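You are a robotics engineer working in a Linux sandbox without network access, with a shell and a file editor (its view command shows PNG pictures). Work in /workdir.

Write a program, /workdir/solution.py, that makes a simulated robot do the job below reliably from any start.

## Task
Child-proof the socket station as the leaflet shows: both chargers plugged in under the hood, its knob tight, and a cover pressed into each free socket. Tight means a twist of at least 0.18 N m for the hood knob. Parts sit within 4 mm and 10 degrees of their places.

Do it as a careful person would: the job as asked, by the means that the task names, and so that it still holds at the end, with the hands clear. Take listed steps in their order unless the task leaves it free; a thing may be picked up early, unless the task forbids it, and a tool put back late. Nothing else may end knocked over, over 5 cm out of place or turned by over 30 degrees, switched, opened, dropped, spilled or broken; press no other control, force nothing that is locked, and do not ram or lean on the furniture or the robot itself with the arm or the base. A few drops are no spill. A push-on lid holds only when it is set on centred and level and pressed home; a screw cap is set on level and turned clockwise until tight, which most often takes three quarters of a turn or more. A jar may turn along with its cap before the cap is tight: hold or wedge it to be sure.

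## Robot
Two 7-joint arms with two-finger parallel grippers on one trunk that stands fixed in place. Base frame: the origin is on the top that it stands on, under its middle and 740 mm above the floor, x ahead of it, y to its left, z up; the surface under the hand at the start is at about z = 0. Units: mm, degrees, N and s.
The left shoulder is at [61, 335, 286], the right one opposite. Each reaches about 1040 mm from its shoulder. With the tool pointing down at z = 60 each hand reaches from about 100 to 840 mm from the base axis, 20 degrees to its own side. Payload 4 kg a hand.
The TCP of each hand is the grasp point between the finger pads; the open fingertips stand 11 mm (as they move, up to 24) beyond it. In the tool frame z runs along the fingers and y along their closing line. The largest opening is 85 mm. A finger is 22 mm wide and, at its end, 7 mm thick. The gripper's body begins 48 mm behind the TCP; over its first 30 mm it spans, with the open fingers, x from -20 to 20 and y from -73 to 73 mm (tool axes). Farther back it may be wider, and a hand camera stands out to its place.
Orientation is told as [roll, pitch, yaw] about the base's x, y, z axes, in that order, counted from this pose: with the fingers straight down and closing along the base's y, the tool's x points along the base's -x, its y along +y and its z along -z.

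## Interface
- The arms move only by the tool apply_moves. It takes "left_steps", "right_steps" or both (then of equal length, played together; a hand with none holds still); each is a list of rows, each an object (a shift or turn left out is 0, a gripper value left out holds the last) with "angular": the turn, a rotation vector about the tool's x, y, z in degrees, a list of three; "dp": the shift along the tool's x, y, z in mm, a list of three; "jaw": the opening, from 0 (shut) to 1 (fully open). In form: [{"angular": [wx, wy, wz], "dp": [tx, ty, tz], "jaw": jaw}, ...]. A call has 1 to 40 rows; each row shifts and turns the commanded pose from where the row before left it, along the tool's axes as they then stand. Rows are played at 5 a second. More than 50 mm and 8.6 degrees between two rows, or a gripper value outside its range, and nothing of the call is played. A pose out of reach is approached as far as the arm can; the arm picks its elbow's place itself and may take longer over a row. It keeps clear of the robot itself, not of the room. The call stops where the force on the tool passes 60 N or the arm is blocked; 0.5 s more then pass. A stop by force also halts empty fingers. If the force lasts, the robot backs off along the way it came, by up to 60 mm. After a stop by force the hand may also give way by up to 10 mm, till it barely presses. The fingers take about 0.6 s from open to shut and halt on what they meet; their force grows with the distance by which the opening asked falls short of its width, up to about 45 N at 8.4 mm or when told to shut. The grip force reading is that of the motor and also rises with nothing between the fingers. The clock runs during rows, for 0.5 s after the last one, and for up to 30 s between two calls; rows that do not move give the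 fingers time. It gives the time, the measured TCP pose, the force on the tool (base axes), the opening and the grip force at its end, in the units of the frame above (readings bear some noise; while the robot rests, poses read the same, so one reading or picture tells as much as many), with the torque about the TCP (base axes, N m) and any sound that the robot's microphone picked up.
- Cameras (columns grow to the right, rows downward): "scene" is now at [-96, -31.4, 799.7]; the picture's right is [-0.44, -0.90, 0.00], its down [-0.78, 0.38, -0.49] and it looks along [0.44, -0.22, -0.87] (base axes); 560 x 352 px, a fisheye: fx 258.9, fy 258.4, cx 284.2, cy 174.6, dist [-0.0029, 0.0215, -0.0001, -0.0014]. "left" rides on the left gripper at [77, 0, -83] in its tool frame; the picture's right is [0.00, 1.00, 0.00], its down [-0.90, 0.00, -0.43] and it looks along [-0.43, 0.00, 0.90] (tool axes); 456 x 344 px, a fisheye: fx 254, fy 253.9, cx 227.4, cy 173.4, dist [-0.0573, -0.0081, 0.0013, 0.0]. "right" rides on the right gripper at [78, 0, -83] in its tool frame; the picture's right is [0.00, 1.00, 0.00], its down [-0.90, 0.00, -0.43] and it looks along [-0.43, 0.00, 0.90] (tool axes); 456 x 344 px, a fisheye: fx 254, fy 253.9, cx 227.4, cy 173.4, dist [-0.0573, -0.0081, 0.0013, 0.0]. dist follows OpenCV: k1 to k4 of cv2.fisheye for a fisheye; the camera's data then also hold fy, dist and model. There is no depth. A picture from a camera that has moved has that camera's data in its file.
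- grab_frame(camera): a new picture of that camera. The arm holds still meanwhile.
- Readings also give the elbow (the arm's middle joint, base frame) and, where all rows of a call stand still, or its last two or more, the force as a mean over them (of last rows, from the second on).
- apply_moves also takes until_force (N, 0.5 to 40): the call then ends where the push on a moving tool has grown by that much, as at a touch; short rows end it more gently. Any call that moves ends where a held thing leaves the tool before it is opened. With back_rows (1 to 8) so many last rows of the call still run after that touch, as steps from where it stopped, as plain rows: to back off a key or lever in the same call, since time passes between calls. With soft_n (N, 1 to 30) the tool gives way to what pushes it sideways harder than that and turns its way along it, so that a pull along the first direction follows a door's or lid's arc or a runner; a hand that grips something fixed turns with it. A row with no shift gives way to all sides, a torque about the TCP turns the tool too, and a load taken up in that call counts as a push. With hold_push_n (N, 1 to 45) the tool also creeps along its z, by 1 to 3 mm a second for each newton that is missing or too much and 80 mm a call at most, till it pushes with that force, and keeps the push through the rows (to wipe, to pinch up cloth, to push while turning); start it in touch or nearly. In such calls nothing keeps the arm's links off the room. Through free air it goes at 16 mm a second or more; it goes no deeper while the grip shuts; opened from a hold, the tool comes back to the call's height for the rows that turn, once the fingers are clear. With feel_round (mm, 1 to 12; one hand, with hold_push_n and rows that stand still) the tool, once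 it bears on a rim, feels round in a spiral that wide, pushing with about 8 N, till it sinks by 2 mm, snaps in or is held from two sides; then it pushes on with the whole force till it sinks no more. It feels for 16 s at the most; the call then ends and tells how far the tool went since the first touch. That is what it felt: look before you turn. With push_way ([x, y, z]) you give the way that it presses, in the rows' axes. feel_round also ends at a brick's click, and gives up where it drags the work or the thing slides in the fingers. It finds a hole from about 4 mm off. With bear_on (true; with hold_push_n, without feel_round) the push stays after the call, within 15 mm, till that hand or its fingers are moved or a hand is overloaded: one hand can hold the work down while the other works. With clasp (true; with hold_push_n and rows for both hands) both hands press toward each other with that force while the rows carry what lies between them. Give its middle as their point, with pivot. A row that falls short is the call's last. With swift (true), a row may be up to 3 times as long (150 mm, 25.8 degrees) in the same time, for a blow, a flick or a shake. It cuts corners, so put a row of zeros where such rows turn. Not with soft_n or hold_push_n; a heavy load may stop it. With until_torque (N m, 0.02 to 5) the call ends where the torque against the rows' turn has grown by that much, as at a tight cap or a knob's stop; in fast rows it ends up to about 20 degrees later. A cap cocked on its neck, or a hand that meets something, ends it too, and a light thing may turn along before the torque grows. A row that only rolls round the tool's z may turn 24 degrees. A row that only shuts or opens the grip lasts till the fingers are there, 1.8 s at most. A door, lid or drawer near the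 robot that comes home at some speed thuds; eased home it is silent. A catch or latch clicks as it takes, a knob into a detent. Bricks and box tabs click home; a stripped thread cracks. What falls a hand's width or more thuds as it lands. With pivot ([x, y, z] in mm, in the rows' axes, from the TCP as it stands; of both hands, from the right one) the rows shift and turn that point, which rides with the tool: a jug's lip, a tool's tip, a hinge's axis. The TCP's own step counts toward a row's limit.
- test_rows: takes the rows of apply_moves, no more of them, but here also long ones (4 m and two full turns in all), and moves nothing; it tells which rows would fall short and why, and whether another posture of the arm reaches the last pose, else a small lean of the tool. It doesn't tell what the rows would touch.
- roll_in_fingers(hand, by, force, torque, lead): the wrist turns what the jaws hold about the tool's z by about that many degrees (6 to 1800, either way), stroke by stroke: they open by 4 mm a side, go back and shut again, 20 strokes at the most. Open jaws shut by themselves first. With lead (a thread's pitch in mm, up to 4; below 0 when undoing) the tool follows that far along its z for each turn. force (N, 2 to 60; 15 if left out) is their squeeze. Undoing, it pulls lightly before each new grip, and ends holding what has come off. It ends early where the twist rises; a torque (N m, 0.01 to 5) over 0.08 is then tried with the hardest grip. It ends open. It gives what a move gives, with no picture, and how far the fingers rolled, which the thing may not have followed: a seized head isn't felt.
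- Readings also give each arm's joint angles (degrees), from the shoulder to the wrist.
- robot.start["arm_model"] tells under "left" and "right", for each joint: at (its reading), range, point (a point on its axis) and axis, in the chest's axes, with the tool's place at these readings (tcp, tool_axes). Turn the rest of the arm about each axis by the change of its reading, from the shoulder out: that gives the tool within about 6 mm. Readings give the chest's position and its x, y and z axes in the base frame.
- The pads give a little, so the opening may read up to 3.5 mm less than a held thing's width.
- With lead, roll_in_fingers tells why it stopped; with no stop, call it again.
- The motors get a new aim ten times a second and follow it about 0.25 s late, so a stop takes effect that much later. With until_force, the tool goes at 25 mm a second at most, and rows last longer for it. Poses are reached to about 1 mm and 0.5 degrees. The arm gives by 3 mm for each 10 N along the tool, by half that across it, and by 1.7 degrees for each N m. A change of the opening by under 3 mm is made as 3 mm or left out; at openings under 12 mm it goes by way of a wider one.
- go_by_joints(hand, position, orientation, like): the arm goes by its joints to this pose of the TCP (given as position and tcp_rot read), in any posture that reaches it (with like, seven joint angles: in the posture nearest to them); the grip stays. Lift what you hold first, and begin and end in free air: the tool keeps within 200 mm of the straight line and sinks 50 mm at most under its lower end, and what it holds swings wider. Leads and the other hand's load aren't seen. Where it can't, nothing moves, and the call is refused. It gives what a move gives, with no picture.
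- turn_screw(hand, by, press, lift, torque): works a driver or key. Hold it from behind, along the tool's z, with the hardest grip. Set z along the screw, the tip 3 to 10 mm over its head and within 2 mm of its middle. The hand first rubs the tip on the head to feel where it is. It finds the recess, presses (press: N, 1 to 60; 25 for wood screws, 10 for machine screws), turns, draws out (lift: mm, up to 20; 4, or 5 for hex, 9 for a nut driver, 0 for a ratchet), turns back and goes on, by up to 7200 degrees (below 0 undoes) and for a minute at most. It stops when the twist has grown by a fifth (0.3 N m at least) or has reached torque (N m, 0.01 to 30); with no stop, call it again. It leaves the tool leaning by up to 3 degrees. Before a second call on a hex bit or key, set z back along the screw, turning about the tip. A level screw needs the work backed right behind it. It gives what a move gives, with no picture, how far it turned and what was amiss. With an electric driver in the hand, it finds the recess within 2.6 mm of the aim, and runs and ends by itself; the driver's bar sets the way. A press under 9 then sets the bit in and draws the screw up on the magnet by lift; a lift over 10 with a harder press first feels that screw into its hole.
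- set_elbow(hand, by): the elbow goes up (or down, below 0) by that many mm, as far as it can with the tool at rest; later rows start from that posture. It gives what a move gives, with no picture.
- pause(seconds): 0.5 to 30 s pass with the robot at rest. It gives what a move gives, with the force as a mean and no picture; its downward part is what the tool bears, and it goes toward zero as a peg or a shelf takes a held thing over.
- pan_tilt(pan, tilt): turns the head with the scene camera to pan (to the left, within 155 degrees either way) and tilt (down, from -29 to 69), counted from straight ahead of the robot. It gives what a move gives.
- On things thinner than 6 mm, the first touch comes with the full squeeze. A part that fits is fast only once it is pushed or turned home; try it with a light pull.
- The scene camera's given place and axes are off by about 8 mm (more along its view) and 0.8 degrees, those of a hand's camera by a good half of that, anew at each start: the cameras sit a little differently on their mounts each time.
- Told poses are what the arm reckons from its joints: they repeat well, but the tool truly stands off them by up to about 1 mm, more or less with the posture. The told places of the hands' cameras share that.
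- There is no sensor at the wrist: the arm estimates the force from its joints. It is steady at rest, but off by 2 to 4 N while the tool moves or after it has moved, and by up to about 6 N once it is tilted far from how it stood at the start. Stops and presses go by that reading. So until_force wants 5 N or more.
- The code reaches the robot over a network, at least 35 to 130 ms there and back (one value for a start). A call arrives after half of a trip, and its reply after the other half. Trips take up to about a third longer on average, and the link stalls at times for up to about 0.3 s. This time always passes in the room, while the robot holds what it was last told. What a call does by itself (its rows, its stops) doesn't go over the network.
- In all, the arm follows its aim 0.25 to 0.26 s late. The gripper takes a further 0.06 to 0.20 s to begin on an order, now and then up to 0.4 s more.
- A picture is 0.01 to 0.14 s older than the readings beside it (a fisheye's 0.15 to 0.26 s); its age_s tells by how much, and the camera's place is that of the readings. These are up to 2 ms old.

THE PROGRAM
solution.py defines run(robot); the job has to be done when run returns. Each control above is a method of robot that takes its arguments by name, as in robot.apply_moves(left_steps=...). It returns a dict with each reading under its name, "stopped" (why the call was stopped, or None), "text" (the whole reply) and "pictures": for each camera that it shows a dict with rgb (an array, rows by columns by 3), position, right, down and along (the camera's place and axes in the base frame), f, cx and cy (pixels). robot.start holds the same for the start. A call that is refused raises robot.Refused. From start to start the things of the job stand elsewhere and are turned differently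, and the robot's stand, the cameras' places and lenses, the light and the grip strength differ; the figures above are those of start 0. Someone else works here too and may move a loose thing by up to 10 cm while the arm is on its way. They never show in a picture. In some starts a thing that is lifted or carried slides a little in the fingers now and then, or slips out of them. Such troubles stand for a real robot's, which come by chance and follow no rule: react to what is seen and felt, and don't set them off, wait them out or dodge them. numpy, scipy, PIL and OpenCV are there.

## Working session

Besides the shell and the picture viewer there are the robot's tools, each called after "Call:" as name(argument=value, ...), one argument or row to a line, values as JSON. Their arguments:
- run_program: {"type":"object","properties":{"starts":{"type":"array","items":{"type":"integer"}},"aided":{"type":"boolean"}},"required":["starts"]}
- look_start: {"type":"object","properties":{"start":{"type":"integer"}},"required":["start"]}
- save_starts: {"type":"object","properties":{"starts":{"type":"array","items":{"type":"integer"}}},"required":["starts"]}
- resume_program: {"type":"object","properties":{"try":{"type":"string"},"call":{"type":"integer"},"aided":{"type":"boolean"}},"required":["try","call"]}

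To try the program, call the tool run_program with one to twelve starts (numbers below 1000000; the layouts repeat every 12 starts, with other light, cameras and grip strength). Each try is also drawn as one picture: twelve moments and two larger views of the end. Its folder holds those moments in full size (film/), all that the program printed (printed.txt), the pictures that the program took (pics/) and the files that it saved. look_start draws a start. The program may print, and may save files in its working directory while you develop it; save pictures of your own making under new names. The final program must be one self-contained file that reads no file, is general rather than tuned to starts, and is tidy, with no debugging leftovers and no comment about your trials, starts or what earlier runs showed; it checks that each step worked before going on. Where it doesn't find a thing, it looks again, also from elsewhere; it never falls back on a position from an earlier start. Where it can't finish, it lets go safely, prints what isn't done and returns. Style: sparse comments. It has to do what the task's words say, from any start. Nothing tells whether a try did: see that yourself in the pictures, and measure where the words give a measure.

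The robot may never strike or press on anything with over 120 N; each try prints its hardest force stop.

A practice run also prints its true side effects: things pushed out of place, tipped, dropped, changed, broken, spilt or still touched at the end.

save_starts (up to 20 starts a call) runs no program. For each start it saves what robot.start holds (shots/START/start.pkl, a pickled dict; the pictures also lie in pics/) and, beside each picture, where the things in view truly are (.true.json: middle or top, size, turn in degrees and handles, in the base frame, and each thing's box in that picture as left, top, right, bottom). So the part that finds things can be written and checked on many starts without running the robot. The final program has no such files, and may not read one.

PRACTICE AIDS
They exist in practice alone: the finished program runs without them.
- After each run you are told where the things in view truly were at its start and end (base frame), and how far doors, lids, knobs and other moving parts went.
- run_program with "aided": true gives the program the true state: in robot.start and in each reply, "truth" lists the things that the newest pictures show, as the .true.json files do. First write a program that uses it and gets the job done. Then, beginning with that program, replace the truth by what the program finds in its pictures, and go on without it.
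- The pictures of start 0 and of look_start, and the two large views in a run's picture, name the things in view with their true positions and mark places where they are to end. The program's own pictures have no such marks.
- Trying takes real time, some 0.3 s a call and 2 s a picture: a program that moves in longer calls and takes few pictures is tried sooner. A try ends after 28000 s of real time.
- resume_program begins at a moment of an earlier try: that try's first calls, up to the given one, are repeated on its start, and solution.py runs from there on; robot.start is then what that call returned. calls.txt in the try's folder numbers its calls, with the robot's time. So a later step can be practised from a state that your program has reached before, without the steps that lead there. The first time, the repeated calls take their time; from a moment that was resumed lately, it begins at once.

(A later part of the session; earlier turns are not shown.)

```bash
cd /workdir && ls && ls runs | tail -20 && wc -l src/*.py && cat build.sh && cat dev/drop.py && cat dev/lg.sh dev/sq.sh
```

```text
build.sh
dev
pics
runs
shots
solution.py
src
start0
016_start15
016_start16
016_start17
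016_start18
016_start7
016_start8
016_start9
017_start1
018_start12
018_start2
018_start3
018_start9
019_start12
020_start12
021_start20
021_start22
021_start25
022_start20
022_start22
023_start22
  163 src/a_geo.py
  220 src/b_view.py
  215 src/c_find.py
  193 src/d_arm.py
  407 src/e_job.py
  436 src/f_work.py
   87 src/z_debug.py
 1721 total
#!/bin/sh
cd /workdir
if [ "$1" = final ]; then cat src/[a-y]_*.py | grep -v '  #D$' > solution.py; else cat src/*.py > solution.py; fi
python3 -c "import ast;ast.parse(open('/workdir/solution.py').read())"


DROPS = {}
_line_up = Job.line_up


def _dropping(self, arm, seat, height):
    k = seat.shape.name
    rng = STATE.setdefault("rng", np.random.default_rng(int(self.robot.start["pictures"]["scene"]["rgb"].sum()) % 100000))
    DROPS[k] = DROPS.get(k, 0) + 1
    if DROPS[k] in {"charger": (1,), "cover": (1, 4, 7), "hood": (1,), "knob": (1,)}[k]:
        a, b = arm.aim[:3, 3], self.place_of(seat)[:3, 3]
        spot = a + (b - a) * rng.uniform(0.2, 1.1)
        poses = np.array([pose([*spot[:2], rng.uniform(110, 160) + 40 * (k in ("hood", "knob"))], y, rng.uniform(-10, 45)) @ DOWN for y in ANY_TURN])
        self.go_to_one(arm, poses, self.effort(arm, poses, 60) + rng.uniform(0, 5, len(poses)))
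        arm.jaw(arm.read("width") + 8)
        self.robot.pause(seconds=1)
        arm.jaw(0)
        arm.check_grip()
    return _line_up(self, arm, seat, height)


Job.line_up = _dropping
#!/bin/sh
# lg.sh run from to : compact log between call numbers
awk -v a=$2 -v b=$3 '/^#[0-9]+/{n=substr($1,2)+0} n>=a&&n<=b' /workdir/runs/$1*/log.txt | sed -E 's/stopped in row ([0-9]+) \([a-z]+ hand\): the force on the tool changed[^;]*;.*tool got/TOUCH/; s/ +/ /g; s/np.float[0-9]+//g; s/array//g; s/\[ /[/g' | cut -c1-${4:-200}
#!/bin/sh
sed -E 's/stopped in row ([0-9]+) \([a-z]+ hand\): the force on the tool changed.*/TOUCH/; s/ +/ /g; s/np.float[0-9]+//g; s/array//g; s/\[ /[/g; s/ q \[[^]]*\]//; s/\. / /g; s/\.\]/]/g' | cut -c1-${1:-150}
```

```bash
cd /workdir && cat src/a_geo.py src/b_view.py
```

```text
"""Child-proofs the socket station in the leaflet's order: chargers, covers, hood, knob."""
import itertools
from dataclasses import dataclass
from functools import cached_property

import cv2
import numpy as np
from scipy.ndimage import gaussian_filter
from scipy.optimize import least_squares, linear_sum_assignment
from scipy.spatial.transform import Rotation

# Lengths are in mm and angles in degrees. A pose is a 4x4 matrix in the base frame.
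DOWN = np.diag([-1.0, 1.0, -1.0, 1.0])
FACE = 34.0
SLOT = 6.35
STUD_TOP = 62.0
EDGE_BLUR = 0.6
HAND_CAMERA = np.array([77.0, 0.0, -83.0])


def pose(p=(0, 0, 0), yaw=0.0, pitch=0.0, roll=0.0):
    T = np.eye(4)
    T[:3, :3] = Rotation.from_euler("xyz", [roll, pitch, yaw], degrees=True).as_matrix()
    T[:3, 3] = p
    return T


def twist(x):
    T = np.eye(4)
    T[:3, :3] = Rotation.from_rotvec(x[3:], degrees=True).as_matrix()
    T[:3, 3] = x[:3]
    return T


def inv(T):
    return np.linalg.inv(T)


def apply(T, points):
    return np.asarray(points, float) @ np.swapaxes(T[..., :3, :3], -1, -2) + T[..., None, :3, 3]


def shifted(T, shift):
    T = T.copy()
    T[..., :3, 3] += shift
    return T


def raised(T, height):
    return shifted(T, [0, 0, height])


def yaw_of(T):
    return np.degrees(np.arctan2(T[1, 0], T[0, 0]))


def turn_between(A, B):
    return Rotation.from_matrix(A[:3, :3].T @ B[:3, :3]).as_rotvec(degrees=True)


def apart(A, B):
    return np.linalg.norm(A[:2, 3] - B[:2, 3])


def wrap(angle, period=360):
    return (angle + period / 2) % period - period / 2


def norm(v):
    return np.linalg.norm(v, axis=-1)


def unit(v):
    return v / norm(v)[..., None]


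def frame(y, z, p=(0, 0, 0)):
    """The pose with that y axis and with its z axis as near to z as can be."""
    T, x = pose(p), unit(np.cross(y, z))
    T[:3, :3] = np.c_[x, y, np.cross(x, y)]
    return T


@dataclass(frozen=True, eq=False)
class Shape:
    """A rounded box with its origin in the middle of its foot. Blades are spaced along its x.
    `profile` lists (height, inset) where its edges are bevelled; `marks` are holes in an end."""
    name: str
    size: tuple
    corner: float = 0.0
    profile: tuple = ()
    blades: float = 0.0
    marks: tuple = ()

    @property
    def round(self):
        return self.corner == self.size[0] / 2

    @property
    def middle(self):
        return np.array([0, 0, self.size[2] / 2])

    def ring(self, z, inset=0.0):
        radius = max(self.corner - inset, 0)
        a = np.radians(np.linspace(0, 90, 10 if self.round else 4))
        quarter = np.array(self.size[:2]) / 2 - inset - radius + radius * np.c_[np.cos(a), np.sin(a)]
        xy = np.vstack([quarter * s for s in ((1, 1), (-1, 1), (-1, -1), (1, -1))])
        return np.c_[xy, np.full(len(xy), z)]

    @cached_property
    def corners(self):
        return np.vstack([self.ring(*level) for level in self.profile or ((0,), (self.size[2],))])

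    @cached_property
    def prongs(self):
        """The corners of each blade."""
        box = np.array(list(itertools.product((-0.75, 0.75), (-3.15, 3.15), (0, -self.blades))))
        return [box + [x, 0, 0] for x in (SLOT, -SLOT) if self.blades]

    def distance(self, local):
        q = np.abs(local - self.middle) - np.array(self.size) / 2
        flat = q[..., :2] + self.corner
        side = norm(np.maximum(flat, 0)) + np.minimum(flat.max(-1), 0) - self.corner
        q = np.stack([side, q[..., 2]], -1)
        return norm(np.maximum(q, 0)) + np.minimum(q.max(-1), 0)


COVER = Shape("cover", (33, 33, 12), 16.5, ((0, 0), (9.5, 0), (12, 3)), 15)
CHARGER = Shape("charger", (36, 34, 38), 4, ((0, 4), (1.2, 1.2), (4, 0), (34, 0), (36.8, 1.2), (38, 4)), 15,
                ((-3, 0, 38), (3, 0, 38)))
PORT = Shape("port", (13, 3.5, 38))
HOOD = Shape("hood", (112, 54, 50), 3, ((0, 0), (47, 0), (49.1, 0.9), (50, 3)), 0,
             ((-33, 0, 50), (0, 0, 50), (33, 0, 50)))
KNOB = Shape("knob", (30, 30, 18), 15, ((0, 0), (17, 0), (18, 1)), 0, ((0, 0, 0),))
RAIL = Shape("rail", (44, 230, 22))
BLOCK = Shape("block", (120, 136, FACE), 6)
POST = Shape("post", (11, 11, STUD_TOP), 5.5)
LEAFLET = Shape("leaflet", (10, 430, 300))
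COLUMN = Shape("column", (130, 130, 900), 65)
TABLE = Shape("table", (4000, 4000, 100))


@dataclass(eq=False)
class Thing:
    """`state` is "glimpsed" while its pose is rough, and "fallen" if it may lie anyhow."""
    shape: Shape
    T: np.ndarray
    state: str = "standing"

    @property
    def centre(self):
        return apply(self.T, self.shape.middle)[0]

    def distance(self, points):
        return self.shape.distance((points - self.T[:3, 3]) @ self.T[:3, :3])


class Trouble(Exception):
    """A step did not work; it can be tried again after a new look."""


class Blocked(Trouble):
    """The arm cannot take that pose."""


class View:
    """A fisheye picture with its camera's pose. A hand's camera is tied to the `tool` pose as it
    reads, and `mount` corrects how it sits there."""

    def __init__(self, picture, tool=None, mount=np.eye(4)):
        self.rgb = picture["rgb"].astype(np.float32)
        self.grey = self.rgb.mean(2)
        self.lab = cv2.cvtColor(cv2.GaussianBlur(self.rgb, (0, 0), 0.8) / 255, cv2.COLOR_RGB2Lab)
        u, _, vt = np.linalg.svd(np.array([picture[k] for k in ("right", "down", "along")], float).T)
        self.told = pose(picture["position"] if tool is None else apply(tool, HAND_CAMERA)[0])
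        self.told[:3, :3] = u @ vt
        self.focal = np.array([picture["f"], picture["fy"]])
        self.centre = np.array([picture["cx"], picture["cy"]])
        self.dist = np.r_[picture["dist"][::-1], 1]
        self.hidden = np.zeros(self.grey.shape, np.float32)
        self.correct(mount)

    def correct(self, mount):
        T = self.told @ mount
        self.eye, self.axes = T[:3, 3], T[:3, :3]
        return self

    def project(self, points):
        q = (np.asarray(points, float) - self.eye) @ self.axes
        r = norm(q[..., :2]) + 1e-9
        t = np.arctan2(r, q[..., 2])
        return q[..., :2] * (t * np.polyval(self.dist, t * t) / r)[..., None] * self.focal + self.centre

    def ray(self, pixels):
        m = (np.asarray(pixels, float) - self.centre) / self.focal
        t = d = norm(m) + 1e-9
        for _ in range(12):
            t = d / np.polyval(self.dist, t * t)
        return np.concatenate([m * (np.sin(t) / d)[..., None], np.cos(t)[..., None]], -1) @ self.axes.T

    def at(self, pixels, z):
        ray = self.ray(pixels)
        return self.eye + ray * ((z - self.eye[2]) / np.minimum(ray[..., 2], -0.02))[..., None]

    def inside(self, pixels, margin=3):
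        return ((pixels > margin) & (pixels < np.array(self.rgb.shape[1::-1]) - 1 - margin)).all(-1)

    def shows(self, pixels):
        return self.inside(pixels) & (self.sample(self.hidden, pixels[None])[0] < 0.5)

    def sample(self, image, pixels):
        pixels = pixels.astype(np.float32)
        return cv2.remap(image, pixels[..., 0], pixels[..., 1], cv2.INTER_LINEAR)

    def flat(self, image, T, half, step):
        """The image as it lies on the xy plane of T, with each cell's place."""
        x, y = grid(half, step)
        places = apply(T, np.stack([x, y, 0 * x], -1))
        return self.sample(image, self.project(places)), places

    def likeness(self, shape):
        """How much each pixel has the shape's colour; over 1 counts as a match."""
        light, a, b = np.moveaxis(self.lab, -1, 0)
        if shape is COVER:
            return (a - 0.6 * np.maximum(b, 0)) / 9.5
        if shape is HOOD:
            return np.minimum(-a - 0.4 * b, -2 * a) / 9
        if shape is KNOB:
            return np.minimum(b / (light + 16) / 0.42, (b - 1.5 * a) / 12)
        if shape is RAIL:
            warmth = np.clip(4 * (a + b), 0, 255).astype(np.uint8)
            return (warmth - cv2.medianBlur(warmth, 161).astype(np.float32)) / 32
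        if shape is CHARGER:
            table, cool = np.percentile(light, 40), self.coolness()
            dark = np.minimum((table - light) / (0.25 * table), 1.5 + cool)
            return np.min([np.maximum(cool, dark), 1 + (table + 14 - light) / 8, 2 - self.likeness(HOOD)], 0)
        return (cv2.GaussianBlur(b, (0, 0), 5) - b) / 6

    def coolness(self):
        """Over 1 where a pixel lacks the brown of the table."""
        red, green, blue = np.moveaxis(cv2.GaussianBlur(self.rgb, (0, 0), 1), -1, 0)
        warmth = (red - blue) / (red + green + blue + 30)
        cool, warm = np.percentile(warmth, (10, 65))
        return 2 * (warm - warmth) / max(warm - cool, 0.03)

    def hide(self, things):
        """Marks the pixels that these things fill as telling nothing."""
        mask = np.zeros(self.grey.shape, np.uint8)
        for thing in things:
            if unit(thing.centre - self.eye) @ self.axes[:, 2] > 0.3:
                cv2.fillPoly(mask, [outline(self, thing.shape, thing.T)[1].round().astype(np.int32)], 1)
        self.hidden = cv2.dilate(mask, np.ones((5, 5))).astype(np.float32)
        return self


def grid(half, step):
    return np.meshgrid(*[np.arange(-round(h / step), round(h / step) + 1) * step for h in half], indexing="ij")


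def patch(x, y, centre, half):
    return ((abs(x - centre[0]) <= half[0]) & (abs(y - centre[1]) <= half[1])).astype(np.float32)


def correlate(flat, template, faint):
    """Normalised correlation, in which contrast fainter than `faint` counts for little."""
    template = (template - template.mean()).astype(np.float32)
    even = np.full_like(template, 1 / template.size)
    flat = flat - flat.mean()
    spread = cv2.matchTemplate(flat * flat, even, cv2.TM_CCORR) - cv2.matchTemplate(flat, even, cv2.TM_CCORR) ** 2
    scale = template.std() * template.size * np.sqrt(np.maximum(spread, 0) + faint ** 2)
    return cv2.matchTemplate(flat, template, cv2.TM_CCORR) / scale


def match(view, image, T, reach, template, step, faint, yaws=(0,), count=1, spacing=0):
    """The best places and turns of a flat template round T, as (score, pose)."""
    edge = np.array(template.shape) // 2
    hits = []
    for yaw in yaws:
        turned = T @ pose(yaw=yaw)
        flat, places = view.flat(image, turned, reach + edge * step, step)
        score = correlate(flat, template, faint)
        places = places[edge[0]:, edge[1]:][:score.shape[0], :score.shape[1]]
        for _ in range(count):
            i, k = np.unravel_index(score.argmax(), score.shape)
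            found = turned.copy()
            found[:3, 3] = places[i, k]
            if 0 < i < score.shape[0] - 1 and 0 < k < score.shape[1] - 1:
                found = found @ pose([step * summit(*score[i - 1:i + 2, k]), step * summit(*score[i, k - 1:k + 2]), 0])
                hits.append((score[i, k], found))
            score[norm(places - places[i, k]) <= spacing] = -1
    best = []
    for score, found in sorted(hits, key=lambda hit: -hit[0]):
        if len(best) < count and all(apart(found, other) > spacing for _, other in best):
            best.append((score, found))
    return best


def summit(before, peak, after):
    return np.clip((after - before) / (2 * (2 * peak - before - after) + 1e-9), -0.5, 0.5)


def outline(view, shape, T):
    """Points on the shape's silhouette in its own frame, their pixels and the outward normals."""
    corners = shape.corners
    rays = apply(T, corners) - view.eye
    axis = rays.mean(0)
    plane = rays @ np.linalg.svd(axis[None])[2][1:].T / (rays @ axis)[:, None] * norm(axis) ** 2
    hull = corners[cv2.convexHull(plane.astype(np.float32), returnPoints=False)[:, 0]]
    hull = np.vstack([hull, hull[:1]])
    run = np.r_[0, np.cumsum(norm(np.diff(view.project(apply(T, hull)), axis=0)))]
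    stops = np.linspace(0, run[-1], int(np.clip(run[-1] / 2, 24, 200)), endpoint=False)
    points = np.stack([np.interp(stops, run, hull[:, i]) for i in range(3)], -1)
    pixels = view.project(apply(T, points))
    along = np.roll(pixels, -1, 0) - np.roll(pixels, 1, 0)
    normals = along[:, ::-1] * [1, -1] / (norm(along)[:, None] + 1e-9)
    return points, pixels, normals * np.sign((normals * (pixels - pixels.mean(0))).sum())


def edge_offsets(view, image, pixels, normals, reach):
    """How far along each normal the strongest edge lies, and its strength."""
    steps = np.arange(-reach - 1.5, reach + 1.6, 0.5)
    profile = view.sample(image, pixels[:, None] + steps[None, :, None] * normals[:, None])
    change = profile[:, :-4] - profile[:, 4:]
    change = norm(change) if change.ndim == 3 else change
    peak = (change[:, 1:-1] >= change[:, :-2]) & (change[:, 1:-1] > change[:, 2:])
    merit = peak * change[:, 1:-1] * (1 - 0.5 * (steps[3:-3] / reach) ** 2)
    best, rows = merit.argmax(1) + 1, np.arange(len(pixels))
    offsets = steps[best + 2] + 0.5 * summit(change[rows, best - 1], change[rows, best], change[rows, best + 1])
    return offsets, np.where((merit.max(1) > 0) & view.shows(pixels), change[rows, best], 0)


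def find_port(view, T, reach, yaws=(0,)):
    """The blue port on the top of a charger at about T, as the charger's pose."""
    x, y = grid((8, 5), 0.5)
    template = cv2.GaussianBlur(patch(x, y, (0, 0), (5.5, 1.3)), (0, 0), 1.5)
    top = pose([0, 0, CHARGER.size[2]])
    hits = match(view, -view.lab[..., 2], T @ top, reach, template, 0.5, 0.7, yaws)
    return hits[0][1] @ inv(top) if hits and hits[0][0] > 0.7 else None


def port_marks(view, T, reach):
    found, top = find_port(view, T, reach), [0, 0, CHARGER.size[2]]
    if found is None:
        return []
    normals = np.tile(np.eye(2), (20, 1))
    return [(view, np.tile(top, (40, 1)), view.project(apply(found, top)), normals, np.ones(40, bool), 0)]


def fit(views, shape, T, slack, reaches=(8, 5, 3, 2, 2), axes=None):
    """Moves T till the silhouette lies on the pictures' edges. `slack` is the doubt in the three
    shifts and three turns about the shape's middle, along `axes`. Gives the pose and the share
    of the outline that lies on an edge."""
    about = np.eye(4) if axes is None else axes.copy()
    about[:3, 3] = apply(T, shape.middle)[0]
    slack, back = np.array(slack, float), inv(about)
    x, now = np.zeros(7), T
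    for reach in reaches:
        seen, total = [], 0
        for view in views:
            points, pixels, normals = outline(view, shape, now)
            total += max(view.shows(pixels).sum(), 0.6 * len(pixels))
            if reach > 2 and shape is not CHARGER:
                image, least = np.clip(view.likeness(shape), 0, 1.6), 0.25
            else:
                image, least = view.rgb, 10
            offsets, strength = edge_offsets(view, image, pixels, normals, reach)
            seen.append((view, points, pixels + offsets[:, None] * normals, normals, strength > least, EDGE_BLUR))
            if shape is CHARGER:
                marks = port_marks(view, now, reach + 2)
                seen, total = seen + marks, total + 40 * len(marks)

        def misses(x):
            moved = about @ twist(x[:6] * slack) @ back @ T
            return np.concatenate([((v.project(apply(moved, p)) - goal) * n).sum(1)[ok] + blur * x[6]
                                   for v, p, goal, n, ok, blur in seen])

        for scale in (reach / 2, reach / 3, reach / 4):
            r = misses(x)
            J = np.stack([(misses(x + 1e-3 * e) - r) * 1e3 for e in np.eye(7)], 1)
            weighted = J.T / (1 + (r / scale) ** 2) / 4
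            x = x - np.linalg.solve(weighted @ J + np.eye(7), weighted @ r + x)
        now = about @ twist(x[:6] * slack) @ back @ T
    return now, (abs(misses(x)) < 1).sum() / total
```

```bash
cd /workdir && cat src/c_find.py
```

```text
def find_blocks(view):
    """The two white socket blocks, the left one first, as poses of their faces."""
    x, y = grid((76, 84), 4)
    template = cv2.GaussianBlur(patch(x, y, (0, 0), (60, 68)), (0, 0), 1)
    hits = match(view, view.rgb.min(2), pose([300, 0, FACE]), np.array([260, 420]), template, 4, 10,
                 range(-40, 41, 10), count=2, spacing=120)
    if len(hits) < 2 or hits[1][0] < 0.6:
        return None
    return sorted((T for _, T in hits), key=lambda T: -T[1, 3])


def find_leaflet(view, blocks):
    """The leaflet, from the foot of its sheet behind the blocks."""
    x, y = grid((32, 232), 4)
    template = patch(x, y, (32, 0), (32, 210))
    red, green, _ = np.moveaxis(cv2.GaussianBlur(view.rgb, (0, 0), 1) + 8, -1, 0)
    paper = np.log(green) + 4 * np.clip(np.log(green / red), -0.2, 0.05)
    behind = np.mean([T[:3, 3] for T in blocks], 0) + [230, 0, -FACE]
    hits = match(view, paper, pose(behind), np.array([140, 260]), template, 4, 0.05, range(-30, 31, 3))
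    return Thing(LEAFLET, hits[0][1] @ pose(pitch=27)) if hits and hits[0][0] > 0.5 else None


def find_rail(view, rider):
    """The rail under a part that seems to stand at pose `rider`."""
    x, y = grid((32, 125), 1.5)
    template = patch(x, y, (0, 0), (22, 115)) - patch(x, y, (0, 0), (8, 105))
    image = np.clip(view.likeness(RAIL), 0, 2) * (view.likeness(COVER) < 1)
    hits = match(view, image, rider, np.array([4.5, 105]), template, 1.5, 0.3, range(0, 180, 4))
    if hits:
        hits = match(view, image, hits[0][1], 6, template, 1.5, 0.3, np.arange(-4, 4.1, 0.5))
    print("   rail", hits and (round(hits[0][0], 2), hits[0][1][:2, 3], round(yaw_of(hits[0][1]), 1)))  #D
    return raised(hits[0][1], -RAIL.size[2]) if hits and hits[0][0] > 0.3 else None


def find_blobs(view, shape, z):
    """Rough poses of all patches with the shape's colour and size, for a foot at height z."""
    mask = ((view.likeness(shape) > 1) & (view.hidden == 0)).astype(np.uint8)
    if shape is CHARGER:
        mask = cv2.morphologyEx(mask, cv2.MORPH_OPEN, np.ones((int(5000 / view.eye[2]),) * 2))
    height = z + shape.size[2] * (1 if shape is PORT else 0.6)
    full = shape.size[0] * shape.size[1]
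    found = []
    for contour in cv2.findContours(mask, cv2.RETR_EXTERNAL, cv2.CHAIN_APPROX_NONE)[0]:
        places = view.at(contour[:, 0], height)[:, :2].astype(np.float32)
        if len(places) > 7 and 0.25 * full < cv2.contourArea(cv2.convexHull(places)) < 3 * full:
            centre, sides, angle = cv2.minAreaRect(places)
            found.append(pose([*centre, z], angle + 90 * (sides[0] < sides[1])))
    return found


def socket_spots(pitch):
    return [(x, y * pitch) for x in (30, -30) for y in (1, -1)]


def find_face(view, near):
    """A block's face by its pattern of plates, as (score, pose, half the pitch of its columns)."""
    x, y = grid((54, 60), 1)
    hits = []
    for pitch in (30, 34):
        template = np.zeros(x.shape, np.float32)
        for sx, sy in socket_spots(pitch):
            template -= patch(x, y, (sx, sy), (20, 20))
            template -= 4 * sum(patch(x, y, (sx + d, sy), (1.2, 3.75)) for d in (SLOT, -SLOT))
        found = match(view, view.grey, near, 30, cv2.GaussianBlur(template, (0, 0), 1.2), 1, 3, range(-12, 13, 2))
        hits += [(*hit, pitch) for hit in found]
    return max(hits, key=lambda hit: hit[0], default=(0, near, 0))


def find_slots(view, face, pitch, reach=2.5):
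    """The open slots of a block, as (point on its face, pixel)."""
    x, y = grid((4, 6.4), 0.4)
    template = -cv2.GaussianBlur(patch(x, y, (0, 0), (1.1, 3.75)), (0, 0), 1.8)
    seen = []
    for (sx, sy), d in itertools.product(socket_spots(pitch), (SLOT, -SLOT)):
        point = [sx + d, sy, 0]
        for score, T in match(view, view.grey, face @ pose(point), reach, template, 0.4, 4):
            if score > 0.8 and view.inside(view.project(T[:3, 3]), 12):
                seen.append((point, view.project(T[:3, 3])))
    return seen


def solve_mount(sightings, face):
    """The camera's mounting error and the block's pose, from slots seen from several sides.
    Each picture is also allowed a small error of the arm."""
    doubt = np.array([3] * 3 + [0.4] * 3 + [50] * 3 + ([0.4] * 3 + [0.1] * 3) * len(sightings))

    def unpack(x):
        return twist(x[:6]), face @ pose([x[6], x[7], 0], x[8])

    def misses(x):
        mount, block = unpack(x)
        seen = [view.correct(mount @ twist(own)).project(apply(block, points)) - pixels
                for (view, points, pixels), own in zip(sightings, x[9:].reshape(-1, 6))]
        return np.r_[np.vstack(seen).ravel(), 0.2 * x / doubt]

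    result = least_squares(misses, 0 * doubt, loss="soft_l1", f_scale=0.3)
    return (*unpack(result.x), np.median(abs(result.fun[:-len(doubt)])))


def refine_face(view, face, pitch, free=False):
    """The block's pose as this picture shows it, and how many slots told so."""
    seen = find_slots(view, face, pitch)
    if len(seen) < 2:
        return face, 0
    points, pixels = map(np.array, zip(*seen))

    def misses(x):
        moved = face @ pose([x[0], x[1], 0], x[2])
        return np.r_[(view.project(apply(moved, points)) - pixels).ravel(), x[:2] / 4, x[2] * (0.1 if free else 2)]

    x = least_squares(misses, np.zeros(3), loss="soft_l1", f_scale=0.4).x
    return face @ pose([x[0], x[1], 0], x[2]), len(seen)


class Clue:
    """What one picture shows of a part near a point, laid on a plane across the line of sight."""

    def __init__(self, view, shape, point):
        def laid(image):
            return view.flat(image.astype(np.float32), plane, [64 * self.step] * 2, self.step)[0]

        def vote(likeness):
            return np.clip(2 * (laid(likeness) - 1), -1, 1) * shown

        self.shape, self.eye, self.step = shape, view.eye, shape.size[0] / 55
        self.range = norm(point - view.eye)
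        plane = frame(unit(np.cross(point - view.eye, [0, 0, 1])), point - view.eye, point)
        self.back, shown = inv(plane), laid(1 - view.hidden)
        self.body = vote(view.likeness(shape))
        self.blades = vote(view.coolness()) if shape is CHARGER else self.body
        dark = 6 * (1 - view.grey / (cv2.medianBlur(view.grey.astype(np.uint8), 15) + 1.0))
        self.marks = vote(cv2.dilate(view.likeness(PORT) if shape is CHARGER else dark, np.ones((3, 3))))
        down, across = np.gradient(cv2.GaussianBlur(np.log(laid(view.rgb) + 15), (0, 0), 1), axis=(0, 1))
        slope = ((across + 1j * down) ** 2).mean(2)
        self.edges = gaussian_filter(slope / (abs(slope) + 0.025 ** 2) * shown, 1)

    def hull(self, T, points):
        q = apply(self.back @ T, points)
        cells = q[:, 1::-1] * self.range / (self.range + q[:, 2:]) / self.step + 64
        return cv2.convexHull(cells.astype(np.float32))[:, 0]

    @staticmethod
    def read(image, cells):
        cells = np.clip(cells.round().astype(int), 0, 128)
        return image[cells[..., 1], cells[..., 0]]

    def on_edges(self, hull, skip=None):
        """The length of a polygon that runs along edges."""
        sides = np.roll(hull, -1, 0) - hull
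        cells = hull + np.linspace(0.06, 0.94, 8)[:, None, None] * sides
        along = sides @ [1, 1j]
        weights = 1 if skip is None else self.read(skip, cells) != 1
        return -(self.read(self.edges, cells) * weights * along.conj() ** 2 / (abs(along) + 1e-6)).real.sum() / 8

    def score(self, T):
        """How well a part at T explains the picture, by its outline, its blades and its marks."""
        mask = np.zeros(self.body.shape, np.uint8)
        body, blades = self.hull(T, self.shape.corners), [self.hull(T, prong) for prong in self.shape.prongs]
        for label, hull in [(2, blade) for blade in blades] + [(1, body)]:
            cv2.fillConvexPoly(mask, (hull * 16).astype(np.int32), label, shift=4)
        total = self.body[mask == 1].sum() * (0.3 if self.shape is CHARGER else 1) + self.blades[mask == 2].sum()
        behind = T[:3, 2] @ (self.eye - T[:3, 3]) > 0
        total += 5 * (self.on_edges(body) + sum(self.on_edges(blade, mask if behind else None) for blade in blades))
        for mark in self.shape.marks:
            facing = (1 if mark[2] else -1) * T[:3, 2] @ unit(self.eye - apply(T, mark)[0])
            total += 150 * np.clip(facing - 0.2, 0, 0.5) * self.read(self.marks, self.hull(T, [mark])[0])
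        return total


def find_middle(views, shape, near):
    """The point round `near` that has the part's colour in all pictures."""
    steps = np.arange(-48, 49, 4)
    points = np.stack(np.meshgrid(near[0] + steps, near[1] + steps, np.arange(6, 110, 4)), -1).reshape(25, -1, 3)
    total = 0
    for view in views:
        image = np.where(view.hidden > 0, 0.4, view.likeness(shape) > 1).astype(np.float32)
        blur = 0.35 * shape.size[1] * view.focal[0] / norm(near - view.eye)
        total = total + view.sample(cv2.GaussianBlur(image, (0, 0), blur), view.project(points))
    return points.reshape(-1, 3)[(total - norm(points - near) / 100).argmax()]


def find_fallen(views, shape, near):
    """The pose of a part that lies anyhow, and the share of its outline that lies on edges."""
    middle = find_middle(views, shape, near)
    clues = [Clue(view, shape, middle) for view in views]
    foot, rng = pose(-shape.middle), np.random.default_rng(0)
    solid = np.vstack([shape.corners, *shape.prongs])

    def score(M):
        sunk = max(-1.5 - apply(M @ foot, solid)[:, 2].min(), 0)
        return sum(clue.score(M @ foot) for clue in clues) - 100 * sunk

    def climb(M, size, tries):
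        best = score(M)
        for scale in np.geomspace(size, size / 4, tries):
            trial = M @ twist(rng.normal(0, scale, 6) * [1, 1, 1, 3, 3, 3] * (rng.random(6) < 0.5))
            value = score(trial)
            if value > best:
                best, M = value, trial
        return M

    def sift(poses, *rounds):
        for count, size, tries in rounds:
            poses = [climb(M, size, tries) for M in sorted(poses, key=score, reverse=True)[:count]]
        return max(poses, key=score)

    starts = [pose(middle + rng.normal(0, 4, 3), yaw, tilt) @ pose(yaw=spin) for tilt in (0, 25, 50, 90, 135, 180)
              for yaw in range(0, 360, 10) for spin in (0, 90)]
    M = sift(starts, (24, 5, 60), (5, 2, 120))
    turns = ([pose(yaw=spin, roll=flip) for spin in range(0, 180, 10) for flip in (0, 180)] if shape.round
             else [twist(np.r_[0, 0, 0, turn]) for turn in Rotation.create_group("O").as_rotvec(degrees=True)])
    M = sift([M @ turn for turn in turns], (12, 1.5, 60), (3, 0.8, 120))
    return fit(views, shape, M @ foot, (2, 2, 2, 4, 4, 0 if shape.round else 4), (2, 2), M)
```

```bash
cd /workdir && cat src/d_arm.py src/z_debug.py
```

```text
def fingertip(opening):
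    """How far the fingertips stand beyond the TCP."""
    return np.interp(opening, [0, 20, 33, 44, 54, 70, 85], [23.8, 24.3, 23.1, 22.1, 20.2, 16.1, 11.1])


def hand_spheres(opening):
    """The hand as spheres (x, y, z, radius) in the tool frame."""
    tip, half = fingertip(opening), opening / 2
    balls = []
    for side in (1, -1):
        balls += [(x, side * (half + 3.5), tip - back, 3.5) for x in (-7.5, 0, 7.5) for back in (3.5, 14, 25)]
        balls += [(0, side * (half + 10), tip - 42, 12), (0, side * (half + 13), -45, 20),
                  (0, side * 28, -70, 32), (77, side * 28, -92, 22)]
    balls += [(77, 0, -92, 22)] + [(0, 0, z, 48) for z in (-120, -170, -220, -270, -310)]
    return np.array(balls, float)


def hands_gap(A, B, opening):
    """The gap between two open hands, at pose A and at each of the poses B."""
    balls = hand_spheres(opening)
    spans = norm(apply(A, balls[:, :3])[:, None] - apply(B, balls[:, :3])[:, None])
    return (spans - balls[:, 3] - balls[:, 3:]).min((1, 2))


def beyond(value, limit, scale):
    return (np.maximum(value - limit, 0) / scale) ** 2


class Arm:
    """One arm: its geometry, and moves that keep track of the commanded pose."""

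    def __init__(self, robot, name):
        self.robot, self.name, self.reply = robot, name, robot.start
        model = robot.start["arm_model"][name]
        points = np.array(model["point"]) @ np.array(robot.start["chest axes"]) + robot.start["chest position"]
        self.shoulder = np.r_[points[0, :2], points[1, 2]]
        self.links = norm(np.diff(np.array(model["point"][1::2] + [model["tcp"]]), axis=0))
        self.sense = np.sign(model["axis"][0][2]) * np.array([1, 0, -1, 0, -1, 0, -1]) + [0, 1, 0, 1, 0, 1, 0]
        self.side = np.sign(self.shoulder[1])
        self.aim = self.measured
        self.mount = np.eye(4)
        self.faces = {}
        self.held, self.bias = None, np.eye(4)
        self.parked = False

    def read(self, key):
        return self.reply[f"{self.name}_{key}"]

    @property
    def measured(self):
        return pose(self.read("position"), *self.read("tcp_rot")[::-1]) @ DOWN

    @property
    def force(self):
        return np.array(self.read("contact_force"))

    @property
    def load(self):
        return self.measured @ self.held.T

    def carrying(self, T):
        """The tool's pose with the held part at T."""
        return T @ inv(self.held.T)

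    def shift_load(self, shift):
        self.held.T = inv(self.measured) @ shifted(self.load, shift)

    def joints_for(self, T):
        """Joint angles for tool poses with the elbow up; nan where out of reach."""
        upper, fore, hand = self.links
        wrist = T[..., :3, 3] - hand * T[..., :3, 2] - self.shoulder
        with np.errstate(invalid="ignore"):
            bend = np.arccos((norm(wrist) ** 2 - upper ** 2 - fore ** 2) / (2 * upper * fore))
        swing = np.arctan2(wrist[..., 1], wrist[..., 0])
        lean = np.arctan2(norm(wrist[..., :2]), wrist[..., 2]) - np.arctan2(
            fore * np.sin(bend), upper + fore * np.cos(bend))
        forearm = Rotation.from_euler("ZY", np.stack([swing, np.nan_to_num(lean + bend)], -1)).as_matrix()
        M = np.swapaxes(forearm, -1, -2) @ T[..., :3, :3] * [-1, -1, 1]
        angles = [swing, lean, 0 * swing, bend, np.arctan2(M[..., 1, 2], M[..., 0, 2]),
                  np.arccos(np.clip(M[..., 2, 2], -1, 1)), np.arctan2(M[..., 2, 1], -M[..., 2, 0])]
        return np.degrees(np.stack(angles, -1)) * self.sense

    def pose_for(self, joints):
        q = np.asarray(joints) * self.sense
        T = pose(self.shoulder, q[0], q[1])
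        for length, (turn, bend) in zip(self.links, (q[2:4], q[4:6], (q[6] + 180, 0))):
            T = T @ pose([0, 0, length], turn, bend)
        return T

    def strain(self, T):
        """A cost that grows toward the joints' limits and is infinite at them."""
        bend, roll, wrist, spin = np.moveaxis(abs(self.joints_for(T)[..., 3:]), -1, 0)
        cost = (beyond(bend, 130, 6) + beyond(-bend, -40, 10) + beyond(spin, 135, 15) + beyond(roll, 70, 25)
                + beyond(-wrist, -25, 8) + beyond(wrist, 100, 6))
        fine = (bend > 14) & (bend < 143) & (spin < 165) & (roll < 150) & (wrist > 8) & (wrist < 113)
        return np.where(fine, cost, np.inf)

    def rows(self, T, step):
        shift, turn = T[:3, 3] - self.aim[:3, 3], turn_between(self.aim, T)
        count = int(np.ceil(max(norm(shift) / step, norm(turn) / 6, 1)))
        axes = [(self.aim @ twist(np.r_[0, 0, 0, turn * i / count]))[:3, :3] for i in range(count)]
        return [{"dp": (shift @ R / count).tolist(), "angular": (turn / count).tolist()} for R in axes]

    def play(self, rows, **options):
        self.reply = self.robot.apply_moves(**{f"{self.name}_steps": rows}, **options)
        return self.reply["stopped"]

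    def reaches(self, T):
        return "every row" in self.robot.test_rows(**{f"{self.name}_steps": self.rows(T, 40)})["text"]

    def push(self, T, step, **options):
        """A straight move that may meet something. Tells whether it was stopped."""
        stopped = self.play(self.rows(T, step) + [{}], **options)
        self.aim = self.measured if stopped else T
        log(self, "push", T)  #D
        self.check_grip()
        return stopped

    def slide(self, T, step=25):
        """A straight move through free air."""
        for _ in range(3):
            stopped = self.push(T, step)
            if not stopped and norm(self.measured[:3, 3] - T[:3, 3]) < 2:
                return
            self.aim = self.measured
            if stopped:
                break
        raise Trouble(f"the {self.name} hand did not get where it was sent")

    def bear_down(self, force, rest):
        """Pushes down with about that force, giving way sideways. Tells whether something snapped in."""
        felt = self.force - rest
        self.push(shifted(self.aim, [0.2 * felt[0], 0.2 * felt[1], 0.45 * (felt[2] - force)]), 3)
        return "snap" in self.reply["text"]

    def swing(self, T):
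        """A move by the joints."""
        angles = Rotation.from_matrix((T @ DOWN)[:3, :3]).as_euler("xyz", degrees=True)
        try:
            self.reply = self.robot.go_by_joints(hand=self.name, position=T[:3, 3].tolist(),
                                                 orientation=angles.tolist(), like=self.joints_for(T).tolist())
        except self.robot.Refused as why:
            raise Blocked(str(why)) from why
        arrived = not self.reply["stopped"] and norm(self.measured[:3, 3] - T[:3, 3]) < 5
        self.aim = T if arrived else self.measured
        log(self, "swing", T)  #D
        self.check_grip()
        if not arrived:
            raise Trouble(f"the {self.name} arm was stopped on its way")

    def jaw(self, opening):
        self.play([{"jaw": opening / 85}, {}])
        log(self, "jaw", self.aim)  #D

    def roll(self, angle, **options):
        self.reply = self.robot.roll_in_fingers(hand=self.name, by=angle, force=20, **options)
        self.aim = self.measured
        log(self, "roll", self.aim)  #D

    def check_grip(self):
        if self.held and ("left the tool" in self.reply["text"] or self.read("width") < 8):
            name, self.held = self.held.shape.name, None
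            raise Trouble(f"the {name} slipped out of the fingers")

    def look(self):
        self.reply = self.robot.pause(seconds=0.5)
        self.check_grip()
        view = View(self.robot.grab_frame(camera=self.name)["pictures"][self.name], self.measured, self.mount)
        log(self, "look", self.aim)  #D
        return view

    def spheres(self, opening=None):
        balls = hand_spheres(self.read("width") if opening is None else opening)
        if self.held:
            shape = self.held.shape
            points = apply(self.held.T, np.vstack([shape.corners[::3], *shape.prongs]))
            balls = np.vstack([balls, np.c_[points, np.zeros(len(points))]])
        return balls

    def route(self, A, B, depth=2):
        """Poses to pass so that moves by the joints stay near the straight line from A to B."""
        middle = self.pose_for((self.joints_for(A) + self.joints_for(B)) / 2)
        stray = (A[:3, 3] + B[:3, 3]) / 2 - middle[:3, 3]
        via = shifted(middle, stray)
        if depth == 0 or norm(stray * [1, 1, 2]) < 30 or self.strain(via) > 8:
            return [B]
        return self.route(A, via, depth - 1) + self.route(via, B, depth - 1)

    def sweep(self, stops):
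        joints = self.joints_for(np.array(stops))
        return np.array([self.pose_for(q) for a, b in zip(joints, joints[1:]) for q in np.linspace(a, b, 20)])


np.set_printoptions(precision=2, suppress=True, linewidth=200)
STATE = {"truth": None, "n": 0, "pics": 0}


_print = print


def print(*a):
    with open("log.txt", "a") as f:
        _print(*a, file=f)
    if not str(a[0]).startswith(("#", "  ")):
        _print(*a)


def desc(T):
    return np.r_[T[:3, 3], Rotation.from_matrix(T[:3, :3]).as_euler("xyz", degrees=True)].round(2)


def truth_of(shape, T):
    t = [t for t in STATE["truth"] or [] if shape.name in t["name"].split()[-1]]
    if not t:
        return ""
    c = apply(T, [0, 0, (shape.size[2] - shape.blades) / 2])[0]
    t = min(t, key=lambda t: norm(np.array(t["centre"]) - c))
    return f"| mine-true {(c - t['centre']).round(1)} yaw {t['yaw']} tilt {t['tilt']}"


def log(arm, tag, T):
    r = arm.reply
    extra = [l[:220] for l in r["text"].split("\n") if l and not l.startswith(("left_", "right_", "left joints", "right joints", "time", "chest", "head"))]
    if tag == "look":
        print(f"#{STATE['n']} look {arm.name[0]} pic {STATE['pics']}")
        return
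    print(f"#{STATE['n']} {r['time']:.0f}s {tag} {arm.name[0]}", desc(T @ DOWN).round(), "err", (arm.measured - T)[:3, 3].round(1), turn_between(T, arm.measured).round(1),
          "F", np.round(arm.read("contact_force")), "w", arm.read("width"), "q", np.round(arm.read("joint angles"))[[2, 3, 6]], *extra)


def dump(job):
    import pickle
    pack = lambda ts: [(t.shape.name, t.T) for t in ts if t]
    pickle.dump({"loose": pack(job.loose), "rails": pack(job.rails), "leaflet": pack([job.leaflet]), "faces": job.faces, "pitches": job.pitches,
                 "filled": [s.filled for s in job.seats], "head_error": job.head_error, "start": {k: v for k, v in job.robot.start.items() if k not in ("pictures", "truth")},
                 "arms": [(a.mount, a.faces, a.parked, a.aim, pack([a.held]), a.bias) for a in job.arms]}, open(f"s{STATE['n']:04d}.pkl", "wb"))


class Spy:
    def __init__(self, robot):
        self._r = robot

    def __getattr__(self, name):
        f = getattr(self._r, name)
        if name in ("start", "Refused"):
            return f

        def call(**kw):
            STATE["n"] += 1
            out = f(**kw)
            if "left_position" in out:
                STATE["last"] = {k: v for k, v in out.items() if k != "pictures"}
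            if name == "grab_frame":
                import pickle
                STATE["truth"] = out.get("truth")
                STATE["pics"] += 1
                job = STATE["job"]
                pickle.dump({"cam": kw["camera"], "pic": out["pictures"][kw["camera"]], "read": STATE["last"], "truth": out.get("truth"),
                             "mount": {a.name: a.mount for a in job.arms}, "faces": {a.name: dict(a.faces) for a in job.arms},
                             "held": {a.name: (a.held.shape.name, a.held.T) for a in job.arms if a.held}}, open(f"p{STATE['pics']:03d}.pkl", "wb"))
            return out
        return call


_run, _init = run, Job.__init__


def _spy_init(self, robot):
    STATE["job"] = self
    _init(self, robot)


Job.__init__ = _spy_init


def run(robot):
    STATE.update(truth=None, n=0, pics=0, last={k: v for k, v in robot.start.items() if k != "pictures"})
    _run(Spy(robot))
```

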